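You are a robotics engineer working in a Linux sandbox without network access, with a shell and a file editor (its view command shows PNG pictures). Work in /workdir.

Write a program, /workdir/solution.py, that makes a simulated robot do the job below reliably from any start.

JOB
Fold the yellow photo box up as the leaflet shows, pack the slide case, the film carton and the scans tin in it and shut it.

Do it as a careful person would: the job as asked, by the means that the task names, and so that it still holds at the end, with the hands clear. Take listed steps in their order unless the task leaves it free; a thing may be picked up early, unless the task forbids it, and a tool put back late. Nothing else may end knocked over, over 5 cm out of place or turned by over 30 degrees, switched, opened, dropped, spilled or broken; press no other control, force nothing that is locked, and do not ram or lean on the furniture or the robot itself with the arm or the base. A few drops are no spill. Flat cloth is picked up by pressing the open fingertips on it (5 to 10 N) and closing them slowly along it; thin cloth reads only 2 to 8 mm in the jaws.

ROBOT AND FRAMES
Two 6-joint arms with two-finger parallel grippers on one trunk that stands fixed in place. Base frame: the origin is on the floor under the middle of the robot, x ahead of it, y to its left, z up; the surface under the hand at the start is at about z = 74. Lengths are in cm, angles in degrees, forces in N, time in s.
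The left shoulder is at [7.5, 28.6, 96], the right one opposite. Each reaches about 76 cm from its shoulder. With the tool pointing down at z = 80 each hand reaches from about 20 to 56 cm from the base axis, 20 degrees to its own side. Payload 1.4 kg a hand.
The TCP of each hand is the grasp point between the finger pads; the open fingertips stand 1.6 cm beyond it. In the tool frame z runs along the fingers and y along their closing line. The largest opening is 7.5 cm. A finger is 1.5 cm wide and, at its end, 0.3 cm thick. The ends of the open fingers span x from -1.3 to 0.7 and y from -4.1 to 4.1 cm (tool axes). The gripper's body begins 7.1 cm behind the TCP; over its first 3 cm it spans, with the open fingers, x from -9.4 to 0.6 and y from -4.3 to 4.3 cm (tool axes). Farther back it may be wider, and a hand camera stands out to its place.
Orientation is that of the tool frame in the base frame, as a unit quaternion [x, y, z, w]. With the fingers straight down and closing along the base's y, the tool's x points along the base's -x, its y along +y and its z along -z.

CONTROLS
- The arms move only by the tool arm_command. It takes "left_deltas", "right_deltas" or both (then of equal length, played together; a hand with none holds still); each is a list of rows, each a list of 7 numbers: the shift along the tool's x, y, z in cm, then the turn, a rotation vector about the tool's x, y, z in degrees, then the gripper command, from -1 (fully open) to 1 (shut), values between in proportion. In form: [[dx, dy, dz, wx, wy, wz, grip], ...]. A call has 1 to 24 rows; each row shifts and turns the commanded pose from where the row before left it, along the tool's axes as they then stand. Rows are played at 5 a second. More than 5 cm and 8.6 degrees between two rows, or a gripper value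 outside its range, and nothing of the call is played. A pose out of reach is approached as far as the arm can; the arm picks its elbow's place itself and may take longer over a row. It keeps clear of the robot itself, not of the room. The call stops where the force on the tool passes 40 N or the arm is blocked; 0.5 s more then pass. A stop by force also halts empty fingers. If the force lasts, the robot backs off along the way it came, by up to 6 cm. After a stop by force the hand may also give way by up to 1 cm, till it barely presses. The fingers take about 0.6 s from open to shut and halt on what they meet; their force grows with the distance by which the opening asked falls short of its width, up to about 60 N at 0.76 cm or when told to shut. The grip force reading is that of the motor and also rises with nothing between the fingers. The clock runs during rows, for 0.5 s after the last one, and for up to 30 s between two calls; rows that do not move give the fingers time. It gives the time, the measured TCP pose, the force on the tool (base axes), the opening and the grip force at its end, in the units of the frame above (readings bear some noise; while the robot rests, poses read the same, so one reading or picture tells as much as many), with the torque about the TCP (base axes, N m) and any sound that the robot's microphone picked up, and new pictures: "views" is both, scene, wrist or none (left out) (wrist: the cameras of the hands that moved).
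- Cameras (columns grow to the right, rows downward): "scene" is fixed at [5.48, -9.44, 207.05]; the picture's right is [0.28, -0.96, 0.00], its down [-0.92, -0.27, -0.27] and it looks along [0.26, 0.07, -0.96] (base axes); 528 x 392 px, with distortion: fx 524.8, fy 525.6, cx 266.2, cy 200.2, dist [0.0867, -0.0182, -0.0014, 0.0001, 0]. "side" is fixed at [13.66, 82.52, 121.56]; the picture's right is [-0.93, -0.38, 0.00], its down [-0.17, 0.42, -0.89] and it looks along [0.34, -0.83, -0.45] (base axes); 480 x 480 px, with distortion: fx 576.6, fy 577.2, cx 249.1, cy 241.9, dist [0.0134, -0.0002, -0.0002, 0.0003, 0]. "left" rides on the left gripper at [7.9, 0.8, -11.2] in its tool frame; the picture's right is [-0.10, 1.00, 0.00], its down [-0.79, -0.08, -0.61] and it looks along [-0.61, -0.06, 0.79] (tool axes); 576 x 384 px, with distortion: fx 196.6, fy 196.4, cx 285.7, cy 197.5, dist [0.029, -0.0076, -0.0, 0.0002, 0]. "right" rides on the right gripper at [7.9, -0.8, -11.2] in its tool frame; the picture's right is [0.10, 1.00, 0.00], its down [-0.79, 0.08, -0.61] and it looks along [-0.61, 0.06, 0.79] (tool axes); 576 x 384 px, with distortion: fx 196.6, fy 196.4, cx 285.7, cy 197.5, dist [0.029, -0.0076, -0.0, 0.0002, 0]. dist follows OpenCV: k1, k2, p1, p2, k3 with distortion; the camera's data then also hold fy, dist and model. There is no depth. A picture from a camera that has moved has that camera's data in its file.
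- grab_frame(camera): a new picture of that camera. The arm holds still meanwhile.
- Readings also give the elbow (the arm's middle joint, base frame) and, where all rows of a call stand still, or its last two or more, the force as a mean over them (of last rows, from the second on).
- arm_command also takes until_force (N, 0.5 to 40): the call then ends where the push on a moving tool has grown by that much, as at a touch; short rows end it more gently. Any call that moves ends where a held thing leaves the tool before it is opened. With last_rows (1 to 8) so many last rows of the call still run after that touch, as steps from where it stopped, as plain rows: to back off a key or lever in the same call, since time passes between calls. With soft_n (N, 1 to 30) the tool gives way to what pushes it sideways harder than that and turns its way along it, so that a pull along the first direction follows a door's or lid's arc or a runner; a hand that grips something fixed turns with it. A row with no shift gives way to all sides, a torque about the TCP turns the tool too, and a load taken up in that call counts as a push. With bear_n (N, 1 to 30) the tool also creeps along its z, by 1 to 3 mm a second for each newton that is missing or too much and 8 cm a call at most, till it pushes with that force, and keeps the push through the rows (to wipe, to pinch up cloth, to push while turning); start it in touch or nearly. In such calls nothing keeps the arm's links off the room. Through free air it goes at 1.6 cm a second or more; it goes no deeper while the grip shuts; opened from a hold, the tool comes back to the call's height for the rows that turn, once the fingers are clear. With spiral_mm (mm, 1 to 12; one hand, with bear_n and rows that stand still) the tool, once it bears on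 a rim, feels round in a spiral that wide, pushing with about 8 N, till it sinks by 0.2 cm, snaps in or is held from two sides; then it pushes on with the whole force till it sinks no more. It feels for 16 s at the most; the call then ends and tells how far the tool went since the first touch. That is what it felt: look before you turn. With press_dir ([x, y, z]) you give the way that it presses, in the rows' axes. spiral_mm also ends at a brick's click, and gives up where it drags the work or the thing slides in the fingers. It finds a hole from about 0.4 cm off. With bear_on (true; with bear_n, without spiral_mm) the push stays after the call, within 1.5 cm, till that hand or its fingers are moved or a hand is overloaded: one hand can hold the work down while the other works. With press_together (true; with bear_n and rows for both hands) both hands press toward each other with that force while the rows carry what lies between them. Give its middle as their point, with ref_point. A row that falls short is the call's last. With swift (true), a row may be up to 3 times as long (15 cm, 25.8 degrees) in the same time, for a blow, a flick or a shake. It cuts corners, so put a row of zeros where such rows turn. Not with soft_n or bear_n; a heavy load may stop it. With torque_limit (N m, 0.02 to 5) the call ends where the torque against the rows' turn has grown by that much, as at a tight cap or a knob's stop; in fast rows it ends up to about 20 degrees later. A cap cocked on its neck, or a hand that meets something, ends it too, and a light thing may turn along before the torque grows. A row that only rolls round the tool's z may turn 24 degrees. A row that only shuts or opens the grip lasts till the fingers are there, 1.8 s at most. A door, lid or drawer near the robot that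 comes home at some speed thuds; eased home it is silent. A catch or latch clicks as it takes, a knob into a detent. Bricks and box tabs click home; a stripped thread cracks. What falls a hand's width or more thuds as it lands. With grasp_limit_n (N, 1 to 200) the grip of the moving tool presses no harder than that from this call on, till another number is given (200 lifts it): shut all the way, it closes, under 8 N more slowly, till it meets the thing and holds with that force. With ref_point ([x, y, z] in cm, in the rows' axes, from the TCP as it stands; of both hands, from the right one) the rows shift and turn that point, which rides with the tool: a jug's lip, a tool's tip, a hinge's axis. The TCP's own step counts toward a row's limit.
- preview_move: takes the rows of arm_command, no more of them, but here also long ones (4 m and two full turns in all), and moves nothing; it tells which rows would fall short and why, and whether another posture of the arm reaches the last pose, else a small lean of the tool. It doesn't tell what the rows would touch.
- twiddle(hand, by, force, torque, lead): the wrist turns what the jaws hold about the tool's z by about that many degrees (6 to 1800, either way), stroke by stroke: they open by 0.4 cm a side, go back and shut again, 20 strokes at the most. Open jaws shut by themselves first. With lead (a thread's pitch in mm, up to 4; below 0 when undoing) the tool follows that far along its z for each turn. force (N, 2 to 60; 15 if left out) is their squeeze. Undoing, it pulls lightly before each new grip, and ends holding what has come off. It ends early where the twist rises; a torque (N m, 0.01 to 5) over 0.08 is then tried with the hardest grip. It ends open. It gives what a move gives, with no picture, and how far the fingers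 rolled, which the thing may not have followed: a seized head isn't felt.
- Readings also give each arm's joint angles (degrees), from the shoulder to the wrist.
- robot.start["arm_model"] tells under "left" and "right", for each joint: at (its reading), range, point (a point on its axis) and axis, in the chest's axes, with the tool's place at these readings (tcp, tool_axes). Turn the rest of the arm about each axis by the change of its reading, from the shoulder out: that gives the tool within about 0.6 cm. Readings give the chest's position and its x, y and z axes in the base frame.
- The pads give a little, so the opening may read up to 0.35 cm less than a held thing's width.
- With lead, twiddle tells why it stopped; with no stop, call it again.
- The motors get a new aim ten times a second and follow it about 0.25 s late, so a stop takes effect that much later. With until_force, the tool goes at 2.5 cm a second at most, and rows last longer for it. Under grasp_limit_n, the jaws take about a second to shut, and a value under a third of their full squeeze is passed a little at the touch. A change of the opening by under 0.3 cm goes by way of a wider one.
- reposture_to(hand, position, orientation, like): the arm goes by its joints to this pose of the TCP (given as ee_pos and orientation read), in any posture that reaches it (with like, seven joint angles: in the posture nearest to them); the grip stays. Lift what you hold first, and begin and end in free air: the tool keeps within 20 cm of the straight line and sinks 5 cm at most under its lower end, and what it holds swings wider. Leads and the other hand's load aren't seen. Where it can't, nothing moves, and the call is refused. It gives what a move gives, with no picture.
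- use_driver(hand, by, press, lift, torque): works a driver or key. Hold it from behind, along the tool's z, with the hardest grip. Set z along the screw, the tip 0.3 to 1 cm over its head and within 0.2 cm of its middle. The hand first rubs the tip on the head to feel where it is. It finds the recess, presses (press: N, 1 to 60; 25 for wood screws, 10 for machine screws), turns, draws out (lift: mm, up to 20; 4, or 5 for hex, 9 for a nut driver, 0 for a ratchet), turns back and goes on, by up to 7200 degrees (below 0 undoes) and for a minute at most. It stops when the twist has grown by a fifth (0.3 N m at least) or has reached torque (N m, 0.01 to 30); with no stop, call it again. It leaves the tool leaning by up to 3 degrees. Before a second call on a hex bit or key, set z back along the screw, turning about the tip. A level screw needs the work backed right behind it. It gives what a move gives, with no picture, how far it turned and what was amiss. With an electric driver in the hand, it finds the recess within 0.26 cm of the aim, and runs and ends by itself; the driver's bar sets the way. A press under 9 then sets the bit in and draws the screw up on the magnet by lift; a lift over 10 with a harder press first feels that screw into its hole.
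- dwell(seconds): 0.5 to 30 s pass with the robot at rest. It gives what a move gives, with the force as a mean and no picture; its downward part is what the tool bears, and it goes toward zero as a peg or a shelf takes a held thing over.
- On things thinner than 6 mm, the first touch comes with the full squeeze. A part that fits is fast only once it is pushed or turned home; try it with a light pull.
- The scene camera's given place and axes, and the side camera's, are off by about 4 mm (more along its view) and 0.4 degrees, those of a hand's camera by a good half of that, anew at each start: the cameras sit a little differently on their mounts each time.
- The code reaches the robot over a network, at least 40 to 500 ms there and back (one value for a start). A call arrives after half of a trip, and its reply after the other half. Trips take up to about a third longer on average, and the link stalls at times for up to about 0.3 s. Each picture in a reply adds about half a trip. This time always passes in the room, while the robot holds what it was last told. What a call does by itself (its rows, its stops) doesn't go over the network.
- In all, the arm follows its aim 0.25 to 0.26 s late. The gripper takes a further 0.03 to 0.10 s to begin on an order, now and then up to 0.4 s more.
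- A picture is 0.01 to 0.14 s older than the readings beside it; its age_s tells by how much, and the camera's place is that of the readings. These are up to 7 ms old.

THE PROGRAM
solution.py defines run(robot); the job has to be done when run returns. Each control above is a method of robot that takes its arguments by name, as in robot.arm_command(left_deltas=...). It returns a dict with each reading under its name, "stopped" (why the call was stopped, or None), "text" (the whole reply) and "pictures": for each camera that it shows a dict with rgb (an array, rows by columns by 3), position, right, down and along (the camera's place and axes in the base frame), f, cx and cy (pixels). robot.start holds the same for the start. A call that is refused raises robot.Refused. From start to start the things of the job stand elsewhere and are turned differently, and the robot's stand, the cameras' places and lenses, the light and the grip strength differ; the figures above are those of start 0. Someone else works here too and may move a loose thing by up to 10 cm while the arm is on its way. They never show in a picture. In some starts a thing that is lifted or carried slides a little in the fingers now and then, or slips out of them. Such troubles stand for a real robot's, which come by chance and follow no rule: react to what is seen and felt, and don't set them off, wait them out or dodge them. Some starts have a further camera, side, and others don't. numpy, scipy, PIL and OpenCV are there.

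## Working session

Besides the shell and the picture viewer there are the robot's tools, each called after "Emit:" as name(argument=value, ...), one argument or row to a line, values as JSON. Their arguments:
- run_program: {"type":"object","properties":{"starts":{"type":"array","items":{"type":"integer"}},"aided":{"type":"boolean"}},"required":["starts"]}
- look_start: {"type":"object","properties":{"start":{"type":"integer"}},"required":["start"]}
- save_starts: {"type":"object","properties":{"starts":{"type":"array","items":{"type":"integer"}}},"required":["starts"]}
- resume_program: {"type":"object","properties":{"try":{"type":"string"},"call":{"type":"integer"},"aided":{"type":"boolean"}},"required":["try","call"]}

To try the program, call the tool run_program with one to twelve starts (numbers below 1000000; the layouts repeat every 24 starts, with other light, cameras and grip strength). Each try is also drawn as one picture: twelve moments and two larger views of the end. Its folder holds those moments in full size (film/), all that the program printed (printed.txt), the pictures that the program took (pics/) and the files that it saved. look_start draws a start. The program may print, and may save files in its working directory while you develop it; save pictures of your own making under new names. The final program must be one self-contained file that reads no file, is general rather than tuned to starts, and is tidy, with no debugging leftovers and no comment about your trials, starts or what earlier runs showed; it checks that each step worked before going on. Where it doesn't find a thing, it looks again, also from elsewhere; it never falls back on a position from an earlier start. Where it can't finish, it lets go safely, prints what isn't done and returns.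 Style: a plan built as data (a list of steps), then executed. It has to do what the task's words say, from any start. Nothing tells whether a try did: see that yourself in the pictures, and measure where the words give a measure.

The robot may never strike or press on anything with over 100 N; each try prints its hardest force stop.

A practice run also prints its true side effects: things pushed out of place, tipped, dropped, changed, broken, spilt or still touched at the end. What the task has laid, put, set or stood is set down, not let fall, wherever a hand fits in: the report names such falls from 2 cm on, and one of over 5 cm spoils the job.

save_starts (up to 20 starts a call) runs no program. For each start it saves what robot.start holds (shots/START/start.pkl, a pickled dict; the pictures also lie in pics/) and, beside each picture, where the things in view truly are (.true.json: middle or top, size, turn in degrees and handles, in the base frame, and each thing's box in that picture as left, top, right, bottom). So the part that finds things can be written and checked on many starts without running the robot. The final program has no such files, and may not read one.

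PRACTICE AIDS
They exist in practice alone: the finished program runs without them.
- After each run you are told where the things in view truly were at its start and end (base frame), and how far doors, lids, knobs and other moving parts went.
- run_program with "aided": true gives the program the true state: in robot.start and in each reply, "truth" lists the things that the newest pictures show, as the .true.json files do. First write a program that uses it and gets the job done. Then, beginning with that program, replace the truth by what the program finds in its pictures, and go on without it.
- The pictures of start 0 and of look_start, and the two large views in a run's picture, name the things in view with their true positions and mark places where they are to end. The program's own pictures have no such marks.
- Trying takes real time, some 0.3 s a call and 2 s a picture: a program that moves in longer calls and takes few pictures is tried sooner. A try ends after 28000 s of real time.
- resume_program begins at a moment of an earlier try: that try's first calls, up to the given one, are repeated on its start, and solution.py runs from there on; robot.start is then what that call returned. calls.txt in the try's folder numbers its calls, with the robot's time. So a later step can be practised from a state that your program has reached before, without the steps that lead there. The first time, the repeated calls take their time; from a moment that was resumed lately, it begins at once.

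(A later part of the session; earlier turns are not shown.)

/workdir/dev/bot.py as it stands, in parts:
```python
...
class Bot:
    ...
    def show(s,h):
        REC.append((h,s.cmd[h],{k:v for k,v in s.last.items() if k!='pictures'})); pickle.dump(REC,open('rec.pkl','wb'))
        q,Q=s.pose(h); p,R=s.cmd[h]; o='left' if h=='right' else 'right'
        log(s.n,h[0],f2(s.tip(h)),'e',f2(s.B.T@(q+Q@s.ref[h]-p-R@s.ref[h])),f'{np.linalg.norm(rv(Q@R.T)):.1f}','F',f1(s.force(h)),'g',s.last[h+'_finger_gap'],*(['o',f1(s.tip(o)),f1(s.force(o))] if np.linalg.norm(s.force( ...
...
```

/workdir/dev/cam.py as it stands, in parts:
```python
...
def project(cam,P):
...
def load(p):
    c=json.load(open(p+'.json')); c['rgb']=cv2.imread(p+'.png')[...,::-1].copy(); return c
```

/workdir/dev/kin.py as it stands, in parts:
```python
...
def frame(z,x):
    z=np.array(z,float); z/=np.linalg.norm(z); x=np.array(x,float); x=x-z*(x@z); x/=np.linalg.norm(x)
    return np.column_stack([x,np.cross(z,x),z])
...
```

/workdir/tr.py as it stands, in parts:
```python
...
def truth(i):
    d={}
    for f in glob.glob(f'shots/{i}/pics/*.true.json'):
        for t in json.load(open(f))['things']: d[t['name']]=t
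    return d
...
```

```bash
cd /workdir; cat dev/kin.py dev/bot.py
```

```text
import numpy as np, cv2, pickle
from scipy.spatial.transform import Rotation as Rot
np.set_printoptions(suppress=True,precision=2,linewidth=200)
def sind(a): return np.sin(np.radians(a))
def cosd(a): return np.cos(np.radians(a))
def Rx(a): c,s=cosd(a),sind(a); return np.array([[1,0,0],[0,c,-s],[0,s,c]])
def Ry(a): c,s=cosd(a),sind(a); return np.array([[c,0,s],[0,1,0],[-s,0,c]])
def Rz(a): c,s=cosd(a),sind(a); return np.array([[c,-s,0],[s,c,0],[0,0,1]])
def RV(v): return Rot.from_rotvec(v,degrees=True).as_matrix()
def rv(R): return Rot.from_matrix(R).as_rotvec(degrees=True)
def frame(z,x):
    z=np.array(z,float); z/=np.linalg.norm(z); x=np.array(x,float); x=x-z*(x@z); x/=np.linalg.norm(x)
    return np.column_stack([x,np.cross(z,x),z])
DOWN=frame([0,0,-1],[-1,0,0])
SIDE={'left':1,'right':-1}
LIM=np.array([[-148,173],[-88,118],[2,175],[-88,88],[2,178],[-118,118.]])
TCP=np.array([4.4,0,16.63])
def fk(h,q,full=False):
    s=SIDE[h]; P=[];A=[]
    p=np.array([6,30.*s,96]); P.append(p); A.append(np.array([0,0,-s]))
    R=Rz(-s*q[0]); p=p+R@[2,0,0]; P.append(p); A.append(R[:,1])
    R=R@Ry(q[1]); p=p+R@[0,0,26.4]; P.append(p); A.append(R[:,1])
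    R=R@Ry(q[2]); p=p+R@[-6,0,24.5]; P.append(p); A.append(R[:,1])
    R=R@Ry(q[3]); p=p+R@[0,0,7.4]; P.append(p); A.append(-s*R[:,0])
    R=R@Rx(-s*(q[4]-90)); P.append(p); A.append(-s*R[:,2])
    R=R@Rz(-s*q[5]); p=p+R@TCP
    return (p,R,np.array(P),np.array(A)) if full else (p,R)
def ik(h,p,R):
    s=SIDE[h]; w=p-R@TCP-[6,30*s,96]
    yaw=np.degrees(np.arctan2(w[1],w[0])); M=Rz(-yaw)@R
    b=np.degrees(np.arcsin(np.clip(-M[1,2],-1,1))); pitch=np.degrees(np.arctan2(M[0,2],M[2,2]))%360; c=np.degrees(np.arctan2(M[1,0],M[1,1]))
    r=np.hypot(w[0],w[1])-2-7.4*sind(pitch); z=w[2]-7.4*cosd(pitch)
    l1,l2=26.4,np.hypot(6,24.5); k=(r*r+z*z-l1*l1-l2*l2)/(2*l1*l2)
    e=np.degrees(np.arccos(np.clip(k,-1,1)))
    q2=np.degrees(np.arctan2(r,z)-np.arctan2(l2*sind(e),l1+l2*cosd(e))); q3=e+np.degrees(np.arctan2(6,24.5))
    q=np.array([-s*yaw,q2,q3,pitch-q2-q3,90-s*b,-s*c])
    m=min((q-LIM[:,0]).min(),(LIM[:,1]-q).min(),e-8 if k<1 else -8-100*(k-1))
    return q,m
def jac(h,q):
    p,R,P,A=fk(h,q,True)
    return np.vstack([np.cross(A,(p-P)/100).T,A.T])
def joints(r,h): return np.delete(np.array(r[h+'_joint angles']),2)
CAPS=[(0,(-3,0,-22),(0,0,-2),3.7),(0,(.6,-1.8,.7),(.6,1.8,.7),3.2),(1,(-7.5,0,.8),(-3,0,.4),2.8),(1,(-7.3,0,-2.3),(1.4,0,-2.9),2.8),
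(2,(-4.4,0,-18.1),(-4.4,0,-12),2.85),(2,(-8.8,-4.2,-8.5),(-8.8,4.2,-8.5),.7),(2,(-.6,-4.4,-7.8),(-.6,4.4,-7.8),.6),
(2,(-8.8,-4,-8.5),(-.6,-4,-7.8),.7),(2,(-8.8,4,-8.5),(-.6,4,-7.8),.7),(2,(-2,0,-12.2),(9,0,-12.2),.5),(2,(8.9,-.5,-12.2),(8.9,.5,-12.2),1.3)]
FING=[((.5,.2,1.5),(.5,2.4,-6.4),.25),((-.7,.2,1.3),(-9.5,2.4,-6.2),.25),((-.7,.2,1.3),(-9.3,.2,-6.2),.25),((.5,.2,1.5),(.5,.2,-6.4),.2)]
def capsules(h,p,R,g):
    q,_=ik(h,p,R); s=SIDE[h]; _,_,P,_=fk(h,q,True); R3=Rz(-s*q[0])@Ry(q[1]+q[2])
    F=[(R3,P[3]),(R3@Ry(q[3]),P[4]),(R,p)]; o=np.array([0,(1-g)*1.875,0])
    C=CAPS+[(2,(a+o)*[1,k,1],(b+o)*[1,k,1],r) for a,b,r in FING for k in (1,-1)]
    return np.array([F[l][0]@a+F[l][1] for l,a,b,r in C]),np.array([F[l][0]@b+F[l][1] for l,a,b,r in C]),np.array([c[3] for c in C])
def segd(a,b,c,d):
    u=b-a;v=d-c;w=a-c; uu=(u*u).sum(-1);vv=(v*v).sum(-1);uv=(u*v).sum(-1);uw=(u*w).sum(-1);vw=(v*w).sum(-1)
    s=np.clip((uv*vw-vv*uw)/(uu*vv-uv*uv+1e-9),0,1); t=np.clip((uv*s+vw)/(vv+1e-9),0,1); s=np.clip((uv*t-uw)/(uu+1e-9),0,1)
    return np.linalg.norm(w+s[...,None]*u-t[...,None]*v,axis=-1)
def arm_gap(A,B):
    D=segd(A[0][:,None],A[1][:,None],B[0][None],B[1][None])-A[2][:,None]-B[2]
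    return D.min(),np.unravel_index(D.argmin(),D.shape)
def body_gap(A):
    P=A[0][:,None]+(A[1]-A[0])[:,None]*np.linspace(0,1,5)[:,None]
    q=np.stack([P[...,0]-16.2,np.abs(P[...,1])-43.7,np.abs(P[...,2]-82.7)-3.7],-1)
    return (np.linalg.norm(np.maximum(q,0),axis=-1)+np.minimum(q.max(-1),0)-A[2][:,None]).min()
LOG=open('log.txt','w')
import time
T0=time.time()
def log(*a): print(*a,file=LOG,flush=True)
SHORT={'left side':'LS','right side':'RS','left front ear':'LFE','right front ear':'RFE','left back ear':'LBE','right back ear':'RBE','front wall':'FW','wall top':'WT','inner wall':'IW','back wall':'BW','lid':'LID','lid flap':'FLAP','left lid wing':'LW','right lid wing':'RW'}
def things(r): 
    t=r.get('truth') or []
    if isinstance(t,dict): t=t['things']
    return {x['name'].replace('yellow photo box ',''):x for x in t}
def angs(r):
    T=things(r); b=T.get('yellow photo box')
    return ' '.join(f"{SHORT[n]}={T[n]['now']:.{1 if abs(T[n]['now'])<10 else 0}f}" for n in SHORT if n in T and abs(T[n]['now'])>0.35)+(f" B{b['centre'][0]},{b['centre'][1]},{b['centre'][2]},{b['yaw']:.0f}"+(f" t{b['tilt']}" if b['tilt'] else '') if b else '')
def f1(v): return '['+' '.join(f'{x:.1f}' for x in v)+']'
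def f2(v): return '['+' '.join(f'{x:.2f}' for x in v)+']'
REC=[]
TIP=np.array([0,0,1.6])
class Bot:
    def __init__(s,robot):
        s.r=robot; s.last=robot.start; s.n=0
        s.cmd={h:s.pose(h) for h in SIDE}; s.grip={h:float(np.clip(1-s.last[h+'_finger_gap']/3.75,-1,1)) for h in SIDE}
        s.B=np.eye(3); s.c=np.zeros(3); s.dz={h:0 for h in SIDE}; s.ref={h:TIP for h in SIDE}
    def pose(s,h):
        return np.array(s.last[h+'_ee_pos'],float),Rot.from_quat(s.last[h+'_orientation']).as_matrix()
    def tip(s,h):
        p,R=s.pose(h); return s.B.T@(p+R@s.ref[h]-s.c)-[0,0,s.dz[h]]
    def force(s,h): return s.B.T@s.last.get(h+'_mean force',s.last[h+'_contact_force'])
    def P(s,h,tip,z,x,g=None):
        R=s.B@frame(z,x); return (s.c+s.B@np.array(tip,float)+[0,0,s.dz[h]]-R@s.ref[h],R,g)
    def play(s,step=3.,turn=8.,n=1,hold=0,left=None,right=None,**k):
        W={h:w for h,w in (('left',left),('right',right)) if w is not None}
        N=len(next(iter(W.values()))); rows={h:[] for h in W}; poses={h:[] for h in W}
        cur={h:s.cmd[h] for h in W}
        for i in range(N):
            m=n
            for h in W:
                p,R,g=W[h][i]; m=max(m,int(np.ceil(max(np.linalg.norm(p-cur[h][0])/step,np.linalg.norm(rv(cur[h][1].T@R))/turn)-1e-6)))
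            for h in W:
                p,R,g=W[h][i]; p0,R0=cur[h]; w=rv(R0.T@R); g0=s.grip[h]
                if g is not None: s.grip[h]=g
                for j in range(m):
                    Ri=R0@RV(w*j/m); rows[h].append([*map(float,Ri.T@(p-p0)/m),*map(float,w/m),float(g0+(s.grip[h]-g0)*(j+1)/m)])
                    poses[h].append((p0+(p-p0)*(j+1)/m,R0@RV(w*(j+1)/m)))
                    q,mg=ik(h,*poses[h][-1])
                    if mg<1: log('IK',h,q.round(),mg); raise RuntimeError('reach')
                cur[h]=(p,R)
        worst=(9,)
        for j in range(len(rows[h])):
            C={a:capsules(a,*(poses[a][j] if a in W else s.cmd[a]),rows[a][j][6] if a in W else s.grip[a]) for a in SIDE}
            worst=min(worst,(*arm_gap(C['left'],C['right']),j),*[(body_gap(C[a]),'body '+a,j) for a in W],key=lambda t:t[0])
        if worst[0]<.7: log('  CLEARANCE',worst)
        for h in W:
            rows[h]+=[[0.]*6+[float(s.grip[h])]]*hold; poses[h]+=[poses[h][-1]]*hold
        M=len(rows[h])
        for i in range(0,M,24):
            before=dict(s.cmd)
            s.last=s.r.arm_command(**{h+'_deltas':rows[h][i:i+24] for h in W},**k); s.n+=1
            for h in W: s.cmd[h]=poses[h][min(i+24,M)-1]
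            if s.last['stopped']:
                for h in W:
                    if 'as far along' in s.last['stopped']:
                        q=s.pose(h)[0]; ch=[before[h]]+poses[h][i:i+24]; best=None
                        for a,b in zip(ch,ch[1:]):
                            d=b[0]-a[0]; t=np.clip((q-a[0])@d/max(d@d,1e-9),0,1); e=np.linalg.norm(a[0]+t*d-q)
                            if best is None or e<best[0]: best=(e,(a[0]+t*d,a[1]@RV(t*rv(a[1].T@b[1]))))
                        s.cmd[h]=best[1]
                    else: s.cmd[h]=s.pose(h)
                break
        for h in W: s.show(h)
        extra=[l for l in s.last['text'].split('\n') if not l.startswith(('left_','right_','time_s','chest','left joints','right joints','stops so far')) and 'as much as was asked' not in l]
        if extra: log('    !',' | '.join(extra)[:300])
        return s.last['stopped']
    def show(s,h):
        REC.append((h,s.cmd[h],{k:v for k,v in s.last.items() if k!='pictures'})); pickle.dump(REC,open('rec.pkl','wb'))
        q,Q=s.pose(h); p,R=s.cmd[h]; o='left' if h=='right' else 'right'
        log(s.n,h[0],f2(s.tip(h)),'e',f2(s.B.T@(q+Q@s.ref[h]-p-R@s.ref[h])),f'{np.linalg.norm(rv(Q@R.T)):.1f}','F',f1(s.force(h)),'g',s.last[h+'_finger_gap'],*(['o',f1(s.tip(o)),f1(s.force(o))] if np.linalg.norm(s.force(o))>7 else []),'STOP' if s.last['stopped'] else '',angs(s.last))
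    def T(s,h,tip,z,x,g=None,**k): return s.play(**{h:[s.P(h,tip,z,x,g)]},**k)
    def rel(s,h,d,g=None,**k):
        p,R=s.cmd[h]; return s.play(**{h:[(p+s.B@np.array(d,float),R,g)]},**k)
    def repo(s,h,p,R,g=None):
        s.last=s.r.reposture_to(hand=h,position=list(map(float,p)),orientation=list(map(float,Rot.from_matrix(R).as_quat()))); s.cmd[h]=(np.array(p,float),R); s.n+=1; s.show(h)
    def pic(s,c):
        r=s.r.grab_frame(camera=c); s.n+=1; log(s.n,'   pic',c,angs(r)); return r
    def dwell(s,t): s.last=s.r.dwell(seconds=t); s.n+=1; log(s.n,'   dwell',t,angs(s.last))
    def setbox(s,r):
        box=things(r)['yellow photo box']; s.c=np.array(box['centre']); s.c[2]=74; s.B=Rz(box['yaw'])
    def bear(s,h,N,d=(0,0,-1),on=True,n=6):
        R=s.cmd[h][1]; s.last=s.r.arm_command(**{h+'_deltas':[[0.]*6+[float(s.grip[h])]]*n},bear_n=N,press_dir=[float(v) for v in R.T@s.B@np.array(d,float)],**({'bear_on':True} if on else {})); s.n+=1
        s.cmd[h]=s.pose(h); s.show(h); s.extra()
    def extra(s):
        extra=[l for l in s.last['text'].split('\n') if not l.startswith(('left_','right_','time_s','chest','left joints','right joints','stops so far')) and 'as much as was asked' not in l]
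        if extra: log('    !',' | '.join(extra)[:300])
    def track(s,h,ways,gain=.9,lim=5.,keep=False,**k):
        """waypoints (p,R,g); each call carries the sag seen after the one before"""
        if not keep or not hasattr(s,'sag'): s.sag=(np.zeros(3),np.zeros(3))
        for p,R,g in ways:
            d,w=s.sag
            st=s.play(**{h:[(p+d,RV(w)@R,g)]},**k)
            q,Q=s.pose(h); d=d+gain*(p-q); w=w+gain*rv(R@Q.T); n=np.linalg.norm(d)
            if n>lim: d,w=d*lim/n,w*lim/n
            s.sag=(d,w)
            if st: return st
    def ang(s,k): return things(s.last)[{v:n for n,v in SHORT.items()}[k]]['now']
    def loaded(s,h,pose,F):
        p,R,g=pose; q,_=ik(h,p,R); F=s.B@np.array(F,float)
        tau=jac(h,q).T@np.r_[F,np.cross(R@s.ref[h]/100,F)]
        return (*fk(h,q+np.degrees(tau/KJ)),g)
KJ=np.array([80,80,80,20,20,20.])
```

```bash
cd /workdir; cat dev/e7.py; cat dev/e4.py; cat tr.py dry.py dev/cam.py dev/mont.py; ls runs; cat runs/023_start4/log.txt | cut -c1-200; python3 -c "
from tr import *
import json
print(json.dumps(truth(21),indent=0)[:3000])"
```

```text
def run(robot):
    b=Bot(robot); T=b.T; P=b.P; x=[0,1,0]; Y=0
    b.setbox(b.pic('scene')); b.rel('right',[0,0,5]); b.rel('right',[0,-14,5])
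    for th0,lim in ((3,11),(5,14)):
        b.setbox(b.pic('scene')); b.ref['left']=np.array([0,3.75,1.6]); zl=lambda th:[sind(th),0,-cosd(th)]
        T('left',[-7,Y,2],zl(th0),x,g=-1)
        T('left',[-7,Y,-.3],zl(th0),x,step=.5); log('  torque',b.last['left_wrist_torque'])
        T('left',[-7,Y,-.3],zl(th0),x,g=1,grasp_limit_n=lim,hold=5); log('  torque',b.last['left_wrist_torque'],b.last['left_grip_force'])
        b.pic('left'); gap=b.last['left_finger_gap']
        if gap<4: T('left',[-7,Y,4],zl(th0),x,g=-1); continue
        b.ref['left']=np.array([0,gap/2,1.6]); xa=-7-(7.5-gap)/2
        for th in (0,-3,-6,-9,-13,-18,-24,-30):
            T('left',[xa,Y,-.3],zl(th),x,turn=2); log('  torque',b.last['left_wrist_torque'],b.last['left_grip_force'])
            if b.last['left_finger_gap']<3: break
        b.pic('side'); b.pic('left')
        b.rel('left',[0,0,0],g=-1,n=3); b.rel('left',[0,0,4]); b.pic('side')
        if b.ang('LS')>4: break
def run(robot):
    import time
    b=Bot(robot); rng=np.random.default_rng(1); out=[]; t0=time.time()
    b.repo('left',np.array([34,38,92.]),DOWN); b.repo('right',np.array([34,-38,92.]),DOWN)
    def rnd(h,p):
        for _ in range(200):
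            a=rng.uniform(0,360); t=rng.uniform(0,1)**1.3*70; d=rng.uniform(0,360)
            z=np.array([sind(t)*cosd(d),sind(t)*sind(d),-cosd(t)])
            if z[1]*SIDE[h]>.35: continue
            R=frame(z,[cosd(a),sind(a),0])
            if ik(h,p,R)[1]>5: return R
    def ok(h,a,c):
        w=rv(a[1].T@c[1]); return all(ik(h,a[0]+(c[0]-a[0])*t,a[1]@RV(w*t))[1]>3 for t in np.linspace(0,1,12))
    def row(a,c,g): return [*map(float,a[1].T@(c[0]-a[0])),*map(float,rv(a[1].T@c[1])),g]
    for g in (-1,1):
        b.play(left=[(*b.cmd['left'],g)],right=[(*b.cmd['right'],g)],n=4,hold=6)
        b.repo('left',np.array([34,38,92.]),DOWN); b.repo('right',np.array([34,-38,92.]),DOWN)
        n=0
        while n<600:
            h,o=('left','right') if rng.random()<.5 else ('right','left')
            if rng.random()<.25:
                p=np.array([rng.uniform(6,18),rng.uniform(-15,45)*SIDE[h],rng.uniform(74,88)]); p0=p+[rng.uniform(12,25),rng.uniform(-5,5),rng.uniform(0,5)]
                R=rnd(h,p0)
                if R is None or not ok(h,b.cmd[h],(p0,R)) or not ok(h,(p0,R),(p,R)): continue
                r=robot.preview_move(**{h+'_deltas':[row(b.cmd[h],(p0,R),g),row((p0,R),(p,R),g)]})
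                out.append((g,h,(p0,R),(p,R),b.cmd[o],r['text']))
            else:
                po=np.array([rng.uniform(26,50),rng.uniform(-15,15),rng.uniform(75,85)]); Ro=rnd(o,po)
                p=po+rng.normal(size=3)*[6,3,3]; p[2]=max(p[2],75); p0=p+[rng.uniform(-8,8),SIDE[h]*rng.uniform(22,32),rng.uniform(0,6)]; R=rnd(h,p)
                if R is None or Ro is None or not(ok(o,b.cmd[o],(po,Ro)) and ok(h,b.cmd[h],(p0,R)) and ok(h,(p0,R),(p,R))): continue
                r=robot.preview_move(**{h+'_deltas':[row(b.cmd[h],(p0,R),g),row((p0,R),(p,R),g)],o+'_deltas':[row(b.cmd[o],(po,Ro),g),[0.]*6+[g]]})
                out.append((g,h,(p0,R),(p,R),(po,Ro),r['text']))
            n+=1
            if n%50==0: pickle.dump(out,open('prev.pkl','wb'))
            if time.time()-t0>(450 if g<0 else 900): break
    pickle.dump(out,open('prev.pkl','wb')); log(len(out),time.time()-t0)
import json,glob,pickle
def truth(i):
    d={}
    for f in glob.glob(f'shots/{i}/pics/*.true.json'):
        for t in json.load(open(f))['things']: d[t['name']]=t
    return d
def L(i): return pickle.load(open(f'shots/{i}/start.pkl','rb'))
# kinematic dry run of solution.py: dry.py START
import sys,os,runpy,copy
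sys.path.insert(0,'dev'); from kin import *; from tr import *
i=int(sys.argv[1]); st=L(i); st['truth']=list(truth(i).values())
class Mock:
    Refused=RuntimeError
    def __init__(s): s.start=st; s.s={k:v for k,v in st.items()}; s.s['text']=''
    def out(s): return dict(s.s)
    def arm_command(s,left_deltas=None,right_deltas=None,**k):
        for h,rows in (('left',left_deltas),('right',right_deltas)):
            if not rows: continue
            assert len(rows)<=24
            p=np.array(s.s[h+'_ee_pos']);R=Rot.from_quat(s.s[h+'_orientation']).as_matrix()
            for r in rows:
                assert np.linalg.norm(r[:3])<=5 and np.linalg.norm(r[3:6])<=8.6 and abs(r[6])<=1,r
                p=p+R@r[:3];R=R@RV(r[3:6])
            s.reposture_to(h,p,Rot.from_matrix(R).as_quat())
        return s.out()
    def reposture_to(s,hand,position,orientation):
        q,m=ik(hand,np.array(position),Rot.from_quat(orientation).as_matrix()); assert m>0,(q,m)
        s.s[hand+'_ee_pos']=list(position); s.s[hand+'_orientation']=list(orientation); s.s[hand+'_joint angles']=list(np.insert(q,2,0)); return s.out()
    def grab_frame(s,camera): return s.out()
    def dwell(s,seconds): return s.out()
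src=os.path.abspath('solution.py'); os.makedirs('/tmp/dry',exist_ok=True); os.chdir('/tmp/dry')
try: runpy.run_path(src)['run'](Mock()); print('dry ok'); os.system('grep -A1 CLEAR log.txt | cut -c1-100 | head -20')
except Exception as e:
    import traceback; print(open('log.txt').read()[-300:]); print(''.join(traceback.format_exc().splitlines(True)[-12:]))
import numpy as np, cv2, json
def project(cam,P):
    P=np.asarray(P,float); d=P-np.asarray(cam['position'])
    x=d@np.asarray(cam['right']); y=d@np.asarray(cam['down']); z=d@np.asarray(cam['along'])
    z=np.where(z<1e-3,np.nan,z)
    x=x/z;y=y/z; k1,k2,p1,p2,k3=cam['dist']; r2=x*x+y*y
    r2=np.where(r2>4.5,np.nan,r2)
    s=1+k1*r2+k2*r2*r2+k3*r2**3
    xd=x*s+2*p1*x*y+p2*(r2+2*x*x); yd=y*s+p1*(r2+2*y*y)+2*p2*x*y
    return np.stack([cam['f']*xd+cam['cx'],cam['fy']*yd+cam['cy']],-1)
def ortho(cam,x0,x1,y0,y1,res,z=74.0):
    xs=np.arange(x1,x0,-res); ys=np.arange(y1,y0,-res)
    X,Y=np.meshgrid(xs,ys,indexing='ij')
    uv=np.nan_to_num(project(cam,np.stack([X,Y,np.full_like(X,z)],-1)),nan=-10).astype(np.float32)
    return cv2.remap(cam['rgb'],uv[...,0],uv[...,1],cv2.INTER_LINEAR)
def load(p):
    c=json.load(open(p+'.json')); c['rgb']=cv2.imread(p+'.png')[...,::-1].copy(); return c
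import sys,cv2,numpy as np
# mont.py out cols scale files...
out,cols,sc=sys.argv[1],int(sys.argv[2]),float(sys.argv[3])
ims=[]
for f in sys.argv[4:]:
    crop=None
    if ':' in f: f,c=f.split(':'); crop=[int(x) for x in c.split(',')]
    m=cv2.imread(f)
    if crop: m=m[crop[1]:crop[3],crop[0]:crop[2]]
    m=cv2.resize(m,None,fx=sc,fy=sc,interpolation=cv2.INTER_CUBIC if sc>1 else cv2.INTER_AREA)
    cv2.putText(m,f.split('/')[-1][:-4],(3,12),0,.45,(255,255,255),1)
    ims.append(m)
H=max(m.shape[0] for m in ims);W=max(m.shape[1] for m in ims)
rows=(len(ims)+cols-1)//cols
M=np.zeros((rows*H,cols*W,3),np.uint8)
for i,m in enumerate(ims): M[i//cols*H:i//cols*H+m.shape[0],i%cols*W:i%cols*W+m.shape[1]]=m
cv2.imwrite(out,M)
003_start0
004_start9
005_start9
006_start9
007_start9
008_start9
009_start9
010_start9
011_start4
012_start4
013_start4
014_start4
015_start4
016_start4
017_start4
018_start4
019_start4
020_start4
021_start4
022_start4
023_start4
1    pic scene  B46.5,7.3,74.1,-10
2 r [4.85 0.08 2.38] e [0.29 0.07 -2.76] 3.4 F [0.3 -0.1 -1.2] g 0.0   B46.5,7.5,74.1,-10
3 r [4.38 -14.02 8.05] e [-0.18 -0.03 -2.09] 4.9 F [3.5 1.0 -1.7] g 0.0   B46.5,7.5,74.1,-10
4    pic scene  B46.5,7.5,74.1,-10
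5 l [-7.07 -0.13 2.27] e [-0.07 -0.13 0.27] 1.5 F [-1.1 1.8 0.7] g 7.5   B46.5,7.5,74.1,-10
6 l [-6.94 0.04 0.40] e [0.06 0.04 0.70] 0.7 F [-0.6 -0.7 13.9] g 7.5   B46.5,7.5,74.1,-10
  torque [0.13, 0.58, 0.11]
7 l [-7.20 0.12 0.31] e [-0.20 0.12 0.61] 0.8 F [-1.7 -2.9 15.8] g 6.09   B46.3,7.5,74.1,-10
  torque [-0.01, 0.05, 0.0] 9.0
8    pic left  B46.3,7.5,74.1,-10
9 l [-7.79 0.13 0.28] e [-0.08 0.13 0.58] 0.8 F [-6.1 -1.2 12.1] g 6.09  LS=2.5 B46.4,7.6,74.1,-10
  torque [-0.12, -0.4, -0.12] 8.2
10 l [-7.82 0.12 0.32] e [-0.11 0.12 0.62] 1.0 F [-4.9 -1.3 9.6] g 6.07  LS=5.7 B46.4,7.6,74.1,-10
  torque [-0.1, -0.36, -0.07] 7.9
11 l [-7.81 0.11 0.30] e [-0.11 0.11 0.60] 1.0 F [-4.7 0.4 9.9] g 6.07  LS=9.3 B46.4,7.6,74.1,-10
  torque [-0.03, -0.42, -0.04] 7.1
12 l [-7.26 0.07 0.16] e [0.44 0.07 0.46] 1.3 F [-0.8 -0.6 5.1] g 2.86   B46.0,7.5,74.1,-11
  torque [0.02, -0.11, 0.02] 0.0
13    pic side  B45.9,7.5,74.1,-11
14    pic left  B45.7,7.5,74.1,-11
15 l [-9.73 0.30 0.51] e [-2.02 0.30 0.81] 4.2 F [-1.6 -2.8 11.0] g 7.43   B46.1,7.8,74.1,-11
16 l [-7.48 -0.31 3.36] e [0.23 -0.31 -0.34] 0.8 F [0.6 0.0 -0.8] g 7.5   B46.3,7.8,74.1,-11
17    pic side  B46.3,7.8,74.1,-11
18    pic scene  B46.3,7.8,74.1,-11
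19 l [-7.99 0.30 1.58] e [-0.99 0.30 -0.42] 3.1 F [0.8 -0.9 -1.6] g 7.5   B46.3,7.8,74.1,-11
20 l [-7.02 0.10 0.55] e [-0.02 0.10 0.85] 1.0 F [-1.0 -2.7 21.9] g 7.5   B46.3,7.8,74.1,-11
  torque [0.21, 0.84, 0.11]
21 l [-7.88 0.29 0.29] e [-0.88 0.29 0.59] 2.2 F [-3.7 -4.3 21.6] g 4.98   B46.0,7.9,74.1,-11
  torque [-0.03, -0.01, -0.01] 12.9
22    pic left  B46.0,7.9,74.1,-11
23 l [-8.40 0.32 0.30] e [-0.14 0.32 0.60] 1.2 F [-4.5 -0.1 10.9] g 4.96  LS=2.6 B46.7,8.0,74.1,-10
  torque [0.01, -0.34, -0.01] 11.5
24 l [-8.43 0.34 0.31] e [-0.17 0.34 0.61] 1.2 F [-4.8 -0.8 10.4] g 4.96  LS=5.9 B46.7,8.0,74.1,-10
  torque [0.0, -0.31, 0.0] 11.2
25 l [-8.42 0.35 0.32] e [-0.16 0.35 0.62] 1.3 F [-4.9 -1.0 10.8] g 4.96  LS=8.7 B46.7,8.0,74.1,-10
  torque [-0.03, -0.4, 0.0] 11.7
26 l [-8.44 0.33 0.33] e [-0.18 0.33 0.63] 1.6 F [-4.6 0.3 8.8] g 4.96  LS=11 B46.7,8.0,74.1,-10
  torque [-0.02, -0.37, 0.0] 11.1
27 l [-8.43 0.37 0.36] e [-0.17 0.37 0.66] 1.3 F [-3.8 -0.0 8.3] g 4.96  LS=16 B46.7,8.0,74.1,-10
  torque [-0.08, -0.42, -0.06] 11.7
28 l [-8.49 0.39 0.41] e [-0.23 0.39 0.71] 1.3 F [-3.2 0.4 8.3] g 4.96  LS=20 B46.7,8.0,74.1,-10
  torque [-0.07, -0.38, -0.06] 11.2
29 l [-8.51 0.40 0.49] e [-0.25 0.40 0.79] 1.6 F [-3.6 -0.1 6.0] g 4.94  LS=26 B46.7,8.0,74.1,-10
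  torque [-0.13, -0.35, -0.13] 10.9
30 l [-8.53 0.43 0.55] e [-0.27 0.43 0.85] 1.6 F [-2.9 1.6 6.0] g 4.94  LS=32 B46.7,8.0,74.1,-10
  torque [-0.04, -0.32, -0.1] 10.8
31    pic side LS=32 B46.7,8.0,74.1,-10
32    pic left LS=32 B46.7,8.0,74.1,-10
33 l [-9.81 0.82 1.44] e [-1.55 0.82 1.74] 4.5 F [-0.7 -0.0 0.9] g 7.48  LS=7.1 B47.5,8.3,74.1,-9
IK left [ 35.  63.  56.  89.  78. -69.] -0.6182650747837215
{
"yellow photo box": {
"name": "yellow photo box",
"centre": [
35.6,
9.2,
74.1
],
"size": [
17.3,
15.3,
0.3
],
"yaw": 19.0,
"tilt": 0,
"foot_top_z": [
74.0,
74.3
],
"box": [
271,
82,
383,
198
]
},
"slide case": {
"name": "slide case",
"centre": [
28.1,
-32.3,
75.1
],
"size": [
7.5,
5.5,
2.2
],
"yaw": -27.0,
"tilt": 0,
"foot_top_z": [
74.0,
76.2
],
"box": [
67,
113,
121,
165
]
},
"yellow photo box inside": {
"name": "yellow photo box inside",
"top": [
35.5,
9.4,
74.3
],
"size": [
14.6,
11.6
],
"yaw": 19.0
},
"film carton": {
"name": "film carton",
"centre": [
49.0,
-25.3,
75.9
],
"size": [
6.0,
3.8,
3.8
],
"yaw": -38.0,
"tilt": 0,
"foot_top_z": [
74.0,
77.8
],
"box": [
170,
206,
199,
234
]
},
"scans tin": {
"name": "scans tin",
"centre": [
33.6,
-20.2,
74.9
],
"size": [
5.0,
5.0,
1.9
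],
"yaw": 90.0,
"tilt": 0,
"foot_top_z": [
74.0,
75.9
],
"box": [
159,
146,
190,
174
]
},
"yellow photo box left side": {
"name": "yellow photo box left side",
"centre": [
24.9,
5.6,
74.1
],
"moves": "turns",
"axis": [
-0.32,
0.95,
0.0
],
"pivot": [
27.4,
6.4,
74.1
],
"now": -0.0,
"shut_open": [
90.0,
0.0
],
"box": [
256,
42,
359,
127
]
},
"yellow photo box left front ear": {
"name": "yellow photo box left front ear",
"centre": [
28.2,
-4.1,
74.1
],
"handles": [
[
29.9,
-5.9,
74.1
]
],
"moves": "turns",
"axis": [
-0.95,
-0.32,
0.0
],
"pivot": [
27.2,
-1.4,
74.1
],
"now": -0.0,
"shut_open": [
90.0,
0.0
],
"box": [
230,
98,
272,
140
]
},
"yellow photo box front wall": {
"name": "yellow photo box front wall",
"centre": [
38.9,
-0.5,
74.1
],
"moves": "turns",
"axis": [
-0.95,
-0.32,
0.0
],
"pivot": [
38.1,
2.0,
74.1
],
"now": -0.0,
"shut_open": [
90.0,
0.0
],
"box": [
245,
128,
309,
206
]
},
"yellow photo box left back ear": {
"name": "yellow photo box left back ear",
"centre": [
21.6,
15.3,
74.1
],
"handles": [
[
21.8,
17.8,
74.1
]
],
"moves": "turns",
"axis": [
0.95,
0.32,
0.0
],
"pivot": [
22.5,
12.5,
74.1
],
"now": 0.0,
"shut_open": [
90.0,
0.0
],
"box": [
350,
26,
402,
81
]
},
"yellow photo box wall top": {
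"name": "yellow photo box wall top",
"centre": [
39.9,
-3.3,
74.1
],
"moves": "turns",
"axis": [
-0.95,
-0.32,
0.0
],
"pivot": [
39.8,
-3.0,
74.1
],
"now": -0.0,
"shut_open": [
90.0,
0.0
],
"box": [
243,
142,
287,
206
]
},
"yellow photo box inner wall": {
"name": "yellow photo box inner wall",
"centre": [
40.9,
-6.1,
74.1
],
"handles": [
[
41.4,
-7.8,
74.1
]
],
"moves": "turns",
"axis": [
-0.95,
-0.32,
0.0
],
"pivot": [
40.0,
-3.7,
74.1
],
"now": -0.0,
"shut_open": [
90.0,
0.0
],
"box": [
222,
143,
285,
212
]
},
"yellow photo box back wall": {
"name": "yellow photo box back wall",
"centre": [
32.2,
19.0,
74.1
],
"moves": "turns",
"axis": [
0.95,
0.32,
0.0
],
"pivot": [
33.1,
16.5,
74.1
],
"now": -0.0,
"shut_open": [
90.0,
0.0
],
"box": [
360,
62,
413,
173
]
},
"yellow photo box right side": {
"name": "yellow photo box right side",
"centre": [
46.3,
12.9,
74.1
],
"moves": "turns",
"axis": [
0.32,
-0.95,
0.0
],
"pivot": [
43.8,
12.1,
74.1
],
"now": -0.0,
"shut_open
```

View /workdir/start0/pics/000_scene.png

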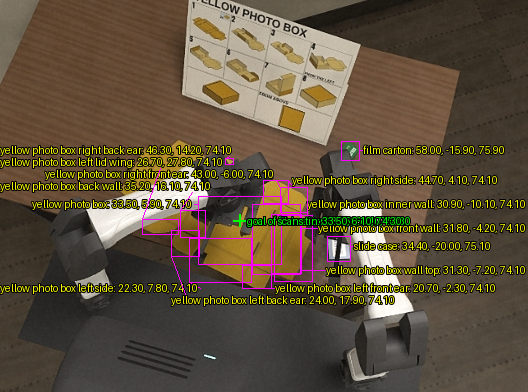

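View /workdir/start0/pics/000_side.png

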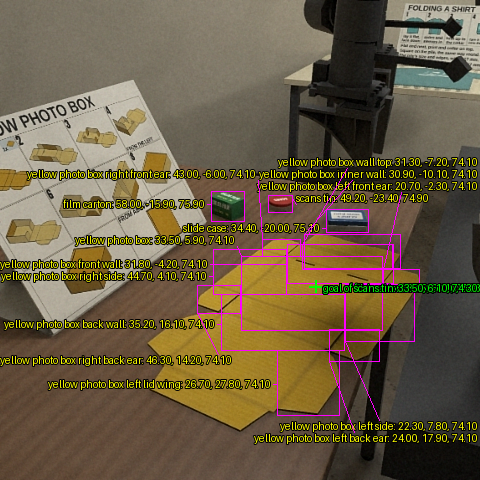

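```bash
cd /workdir; ls runs/006_start9 runs/006_start9/pics | head -40 | tr '\n' ' '; python3 dev/mont.py v/a.png 3 0.9 $(ls runs/006_start9/pics/*left.png | sed -n '2,4p') $(ls runs/023_start4/pics/*left.png | tail -1) $(ls runs/022_start4/pics/*left.png runs/020_start4/pics/*left.png runs/019_start4/pics/*left.png 2>/dev/null| tail -2); cat runs/006_start9/pics/001*.json | head -c 900
```

```text
runs/006_start9: calls.txt film film.png log.txt pics printed.txt rec.pkl solution.py  runs/006_start9/pics: 000_left.json 000_left.png 000_right.json 000_right.png 000_scene.json 000_scene.png 000_side.json 000_side.png 008_left.json 008_left.png 012_left.json 012_left.png 015_left.json 015_left.png 019_left.json 019_left.png 023_left.json 023_left.png 026_left.json 026_left.png 030_left.json 030_left.png 033_left.json 033_left.png 037_left.json 037_left.png 040_left.json 040_left.png 044_left.json cat: 'runs/006_start9/pics/001*.json': No such file or directory
```

View /workdir/v/a.png

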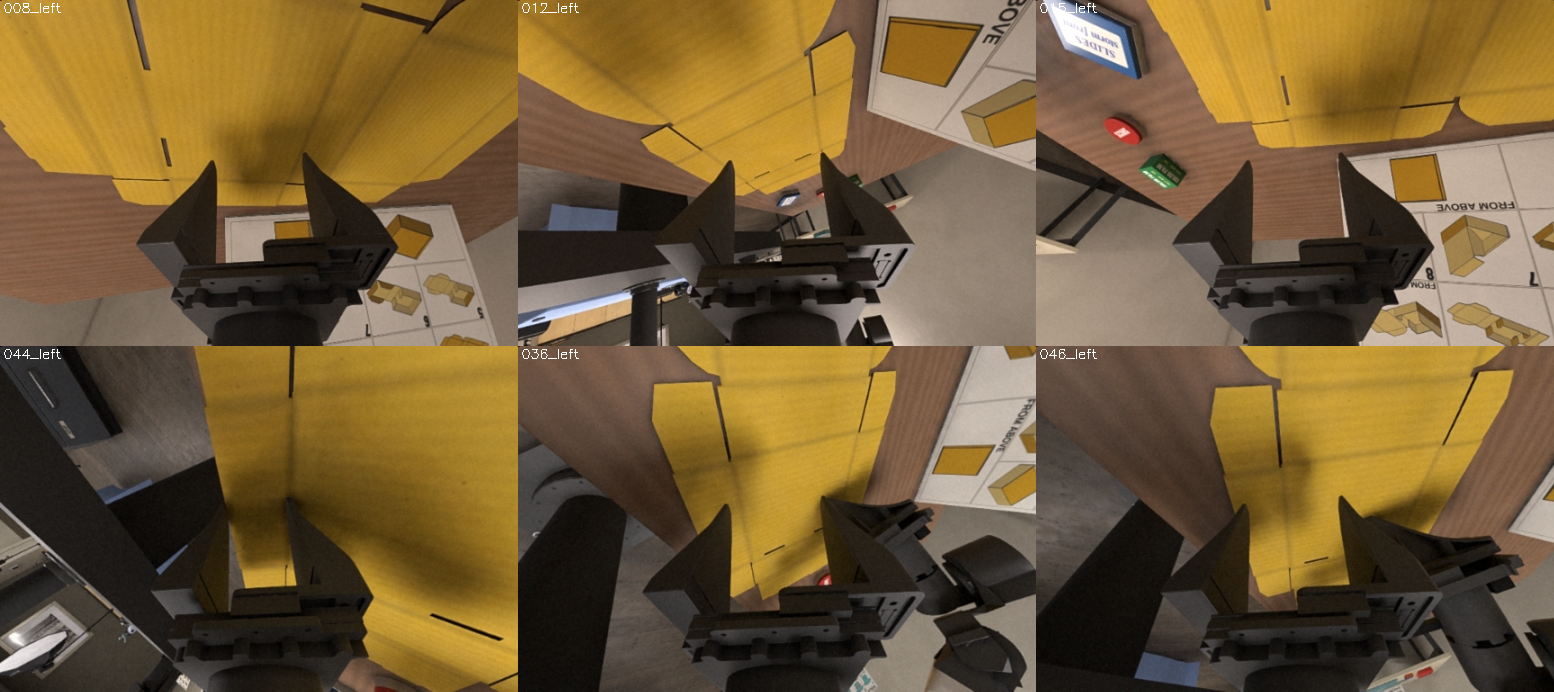

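```bash
cd /workdir; mkdir -p src; cat > src/a_geom.py <<'EOF'
"""Folds the yellow photo box as its leaflet shows, packs three things in it and shuts it.

Lengths are in cm, angles in degrees.  The box frame has its origin on the table under the
middle of the base, -y toward the front wall and +y toward the lid.  A pose is a pair (p, R).
"""
import cv2
import numpy as np
from scipy.spatial.transform import Rotation

# ---------------------------------------------------------------- geometry
X, Y, Z = np.eye(3)


def sind(a):
    return np.sin(np.radians(a))


def cosd(a):
    return np.cos(np.radians(a))


def norm(v):
    return np.linalg.norm(v, axis=-1)


def unit(v):
    return v / np.maximum(norm(v), 1e-9)[..., None]


def turn(axis, angle=1.0):
    """Rotation matrices for the rotation vectors axis * angle (any number of them)."""
    v = np.radians(np.asarray(axis, float) * np.asarray(angle, float)[..., None])
    return Rotation.from_rotvec(v.reshape(-1, 3)).as_matrix().reshape(v.shape + (3,))


def rotvec(R):
    return Rotation.from_matrix(R.reshape(-1, 3, 3)).as_rotvec(degrees=True).reshape(R.shape[:-1])


def apply(R, v):
    return np.einsum('...ij,...j->...i', R, v)


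def transposed(R):
    return np.swapaxes(R, -1, -2)


def heading(v):
    return np.degrees(np.arctan2(v[..., 1], v[..., 0]))


def segment_gap(a, b, c, d):
    """Distance between the segments a-b and c-d."""
    u, v, w = b - a, d - c, a - c
    uu, vv, uv, uw, vw = (np.einsum('...i,...i', m, n) for m, n in ((u, u), (v, v), (u, v), (u, w), (v, w)))
    s = np.clip((uv * vw - vv * uw) / (uu * vv - uv * uv + 1e-9), 0, 1)
    t = np.clip((uv * s + vw) / (vv + 1e-9), 0, 1)
    s = np.clip((uv * t - uw) / (uu + 1e-9), 0, 1)
    return norm(w + s[..., None] * u - t[..., None] * v)


EOF
cat > src/c_box.py <<'EOF'
# ---------------------------------------------------------------- the blank
CARD = 0.27


class Panel:
    """A convex piece of the flat blank, hinged to its parent."""

    def __init__(self, parent, hinge, out, corners):
        self.parent = parent
        self.hinge = np.array([*hinge, CARD / 2])
        self.out = np.array([*out, 0.0])
        self.axis = np.cross(self.out, Z)
        corners = np.array([[x, y, CARD / 2] for x, y in corners])
        if np.cross(corners[1] - corners[0], corners[2] - corners[1])[2] < 0:
            corners = corners[::-1]
        self.corners = corners
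        self.width = ((corners - self.hinge) @ self.out).max()
        edges = np.roll(corners, -1, 0) - corners
        self.normals = unit(np.cross(edges, Z))
        rim = [(c + e * t, n) for c, e, n in zip(corners, edges, self.normals)
               for t in (np.arange(int(norm(e) / 0.4) + 1) + 0.5) / (int(norm(e) / 0.4) + 1)]
        self.rim, self.rim_normals = map(np.array, zip(*rim))
        grid = np.stack(np.meshgrid(np.arange(-13.65, 14, 0.7), np.arange(-18.9, 32, 0.7), CARD / 2), -1).reshape(-1, 3)
        self.face = grid[self.outside(grid) < -0.1]

    def outside(self, points):
        return (points @ self.normals.T - (self.corners * self.normals).sum(1)).max(-1)


def make_panels():
    def strip(y0, w0, y1, w1):
        return [(-w0, y0), (w0, y0), (w1, y1), (-w1, y1)]

    panels = {
        'base': Panel(None, (0, 0), (0, 1), strip(-7.65, 8.65, 7.65, 8.65)),
        'front wall': Panel('base', (0, -7.65), (0, -1), strip(-7.65, 8.7, -12.97, 8.7)),
        'wall top': Panel('front wall', (0, -12.97), (0, -1), strip(-12.97, 8.4, -13.64, 8.4)),
        'inner wall': Panel('wall top', (0, -13.64), (0, -1), strip(-13.64, 8.4, -18.7, 8.15)),
        'back wall': Panel('base', (0, 7.65), (0, 1), strip(7.65, 8.5, 12.95, 8.5)),
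        'lid': Panel('back wall', (0, 12.95), (0, 1), strip(12.95, 8.25, 27.2, 8.25)),
        'flap': Panel('lid', (0, 27.2), (0, 1), strip(27.2, 7.75, 31.75, 6.55))}
    wing = [(8.2, 13.5), (9.9, 13.9), (11.4, 15.0), (12.35, 16.6), (12.7, 18.5), (12.7, 24.9), (8.2, 26.5)]
    ear = [(8.85, 7.33), (13.8, 7.33), (13.8, 11.3), (12.75, 13.28), (8.85, 13.28)]
    for side, s in (('left', -1), ('right', 1)):
        panels[side + ' side'] = Panel('base', (8.65 * s, 0), (s, 0),
                                       [(8.65 * s, -7.33), (13.97 * s, -7.33), (13.97 * s, 7.33), (8.65 * s, 7.33)])
        panels[side + ' wing'] = Panel('lid', (8.2 * s, 21.7), (s, 0), [(x * s, y) for x, y in wing])
        for end, e in (('front', -1), ('back', 1)):
            panels[f'{side} {end} ear'] = Panel(side + ' side', (11.3 * s, 7.33 * e), (0, e),
                                                [(x * s, y * e) for x, y in ear])
    return panels


PANELS = make_panels()


def panel_poses(angles):
    """For each panel the pose that takes its points on the flat blank into the box frame."""
    poses = {'base': (np.zeros(3), np.eye(3))}
    for name, panel in PANELS.items():
        if panel.parent:
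            p, R = poses[panel.parent]
            fold = turn(panel.axis, angles.get(name, 0.0))
            poses[name] = (p + R @ (panel.hinge - fold @ panel.hinge), R @ fold)
    return poses


def card_points(poses, part, names=PANELS):
    return np.vstack([poses[n][0] + getattr(PANELS[n], part) @ poses[n][1].T for n in names])


def card_depth(poses, eye, rays, skip=()):
    """How far along each ray from the eye (box frame) the nearest card lies."""
    depth = np.full(len(rays), np.inf)
    for name, (p, R) in poses.items():
        if name not in skip:
            origin, way = (eye - p) @ R, rays @ R
            t = (CARD / 2 - origin[2]) / np.where(abs(way[:, 2]) < 1e-9, 1e-9, way[:, 2])
            hit = (t > 0) & (PANELS[name].outside(origin + t[:, None] * way) < 0.02)
            depth = np.where(hit, np.minimum(depth, t), depth)
    return depth


EOF
cat > dev/v1.py <<'EOF'
import sys,json,glob,pickle
for f in ('a_geom','c_box'): exec(open(f'src/{f}.py').read())
sys.path.insert(0,'dev'); from cam import *
np.set_printoptions(suppress=True,precision=2,linewidth=200)
def yel(rgb):
    c=rgb.astype(np.float32); return (c[...,1]-c[...,2])/(c.sum(-1)+20)
def samp(im,uv): 
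    uv=np.nan_to_num(uv,nan=-50).astype(np.float32); return cv2.remap(im,uv[...,0],uv[...,1],cv2.INTER_LINEAR,borderValue=np.nan if im.ndim==2 else 0)
def fit(cam,p,R,angles={},show=None):
    Yw=yel(cam['rgb']); lum=cam['rgb'].astype(np.float32).mean(-1)
    poses=panel_poses(angles); P0=card_points(poses,'rim'); N0=np.vstack([PANELS[n].rim_normals@poses[n][1].T for n in PANELS]); U=np.vstack([np.tile(poses[n][1][:,2],(len(PANELS[n].rim),1)) for n in PANELS])
    E=np.cross(U,N0)
    for rng in (30,20,12,8,5,3,3,3):
        eye=(np.array(cam['position'])-p)@R; ray=unit(P0-eye); M=unit(np.cross(E,ray)); M*=np.sign((M*N0).sum(1))[:,None]
        P=P0+U*np.sign((M*U).sum(1))[:,None]*CARD/2
        d=norm(P-eye)[:,None]
        ok=np.isinf(card_depth(poses,eye,unit(P+M*d*max(rng,3)/200*.6-eye)))&np.isinf(card_depth(poses,eye,unit(P+M*d*.004-eye)))
        P,M,d=P[ok],M[ok],d[ok]
        s=np.arange(-rng-3,rng+3.1,.5)
        uv=project(cam,p+(P[:,None]+M[:,None]*d[:,None]*s[:,None]/cam['f'])@R.T)
        y=samp(Yw,uv); l=samp(lum,uv); a=np.clip((y-.12)/.14,0,1)
        k=np.r_[np.ones(6),0,-np.ones(6)]/6
        sc=cv2.filter2D(np.nan_to_num(a,nan=.5),-1,k[None])[:,6:-6]-np.abs(s[6:-6])/rng*.15
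        i=sc.argmax(1); n=np.arange(len(i)); good=(sc[n,i]>.5)&np.isfinite(y[n,i])&np.isfinite(y[n,i+12])&(l[n,i+12]>45)
        off=s[i+6]
        J=np.c_[M,np.cross(P,M)*np.pi/180]/d*cam['f']
        J,off=J[good],off[good]; x=np.zeros(6)
        for it in range(6):
            r=off-J@x; w=1/(1+(r/(rng/3))**2)**2 if it else np.ones(len(r))*.3
            H=J.T@(J*w[:,None]); x=np.linalg.solve(H+np.diag([1,1,1,.3,.3,.3])*rng**2/4,J.T@(w*off))
        p,R=p+R@x[:3],R@turn(x[3:])
    if show is not None:
        im=cam['rgb'][...,::-1].copy()
        for u,g in zip(project(cam,p+P@R.T),good):
            if np.isfinite(u).all(): cv2.circle(im,tuple(np.round(u).astype(int)),1,(0,255,0) if g else (0,0,255),-1)
        show.append(im)
    return p,R,good.sum(),np.median(abs(r))
if __name__=='__main__':
    from tr import *
    b=truth(9)['yellow photo box']; p0=np.array(b['centre'])*[1,1,0]+[0,0,74]; R0=turn(Z,b['yaw']); show=[]; out=[]
    for f in sorted(glob.glob('runs/006_start9/pics/*.png')):
        if 'left' not in f and 'right' not in f or '000' in f: continue
        cam=load(f[:-4]); p,R,n,e=fit(cam,p0,R0,show=show)
        C=np.array([cam['right'],cam['down'],cam['along']]).T
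        s=1 if 'left' in f else -1
        T=C@np.array([[-.1*s,1,0],[-.79,-.08*s,-.61],[-.61,-.06*s,.79]]); tip=cam['position']+T@(np.array([0,0,1.6])-[7.9,.8*s,-11.2])
        true=p0+R0@R.T@(tip-p); W=rotvec(R0@R.T)
        print(f[-13:-4],n,'%.2f'%e,'tip',tip,'z',T[:,2],'err',true-tip,'rot',W,'tool',T.T@W); out.append((f,p,R))
    pickle.dump(out,open('/tmp/fits.pkl','wb'))
    cv2.imwrite('v/a.png',np.vstack([np.hstack(show[i:i+3]) for i in (0,12)]))
EOF
PYTHONPATH=. python3 dev/v1.py; python3 -c "
from tr import *
print({(k,tuple(v['size'])) for i in range(24) for k,v in truth(i).items() if 'size' in v})"
```

```text
{('slide case', (7.5, 5.5, 2.2)), ('yellow photo box inside', (14.6, 11.6)), ('yellow photo box', (17.3, 15.3, 0.3)), ('scans tin', (5.0, 5.0, 1.9)), ('film carton', (6.0, 3.8, 3.8)), ('leaflet', (42.0, 19.3, 26.5))}Traceback (most recent call last):
  File "/workdir/dev/v1.py", line 2, in <module>
    for f in ('a_geom','c_box'): exec(open(f'src/{f}.py').read())
                                 ~~~~^^^^^^^^^^^^^^^^^^^^^^^^^^^^
  File "<string>", line 6, in <module>
ModuleNotFoundError: No module named 'cv2'
```

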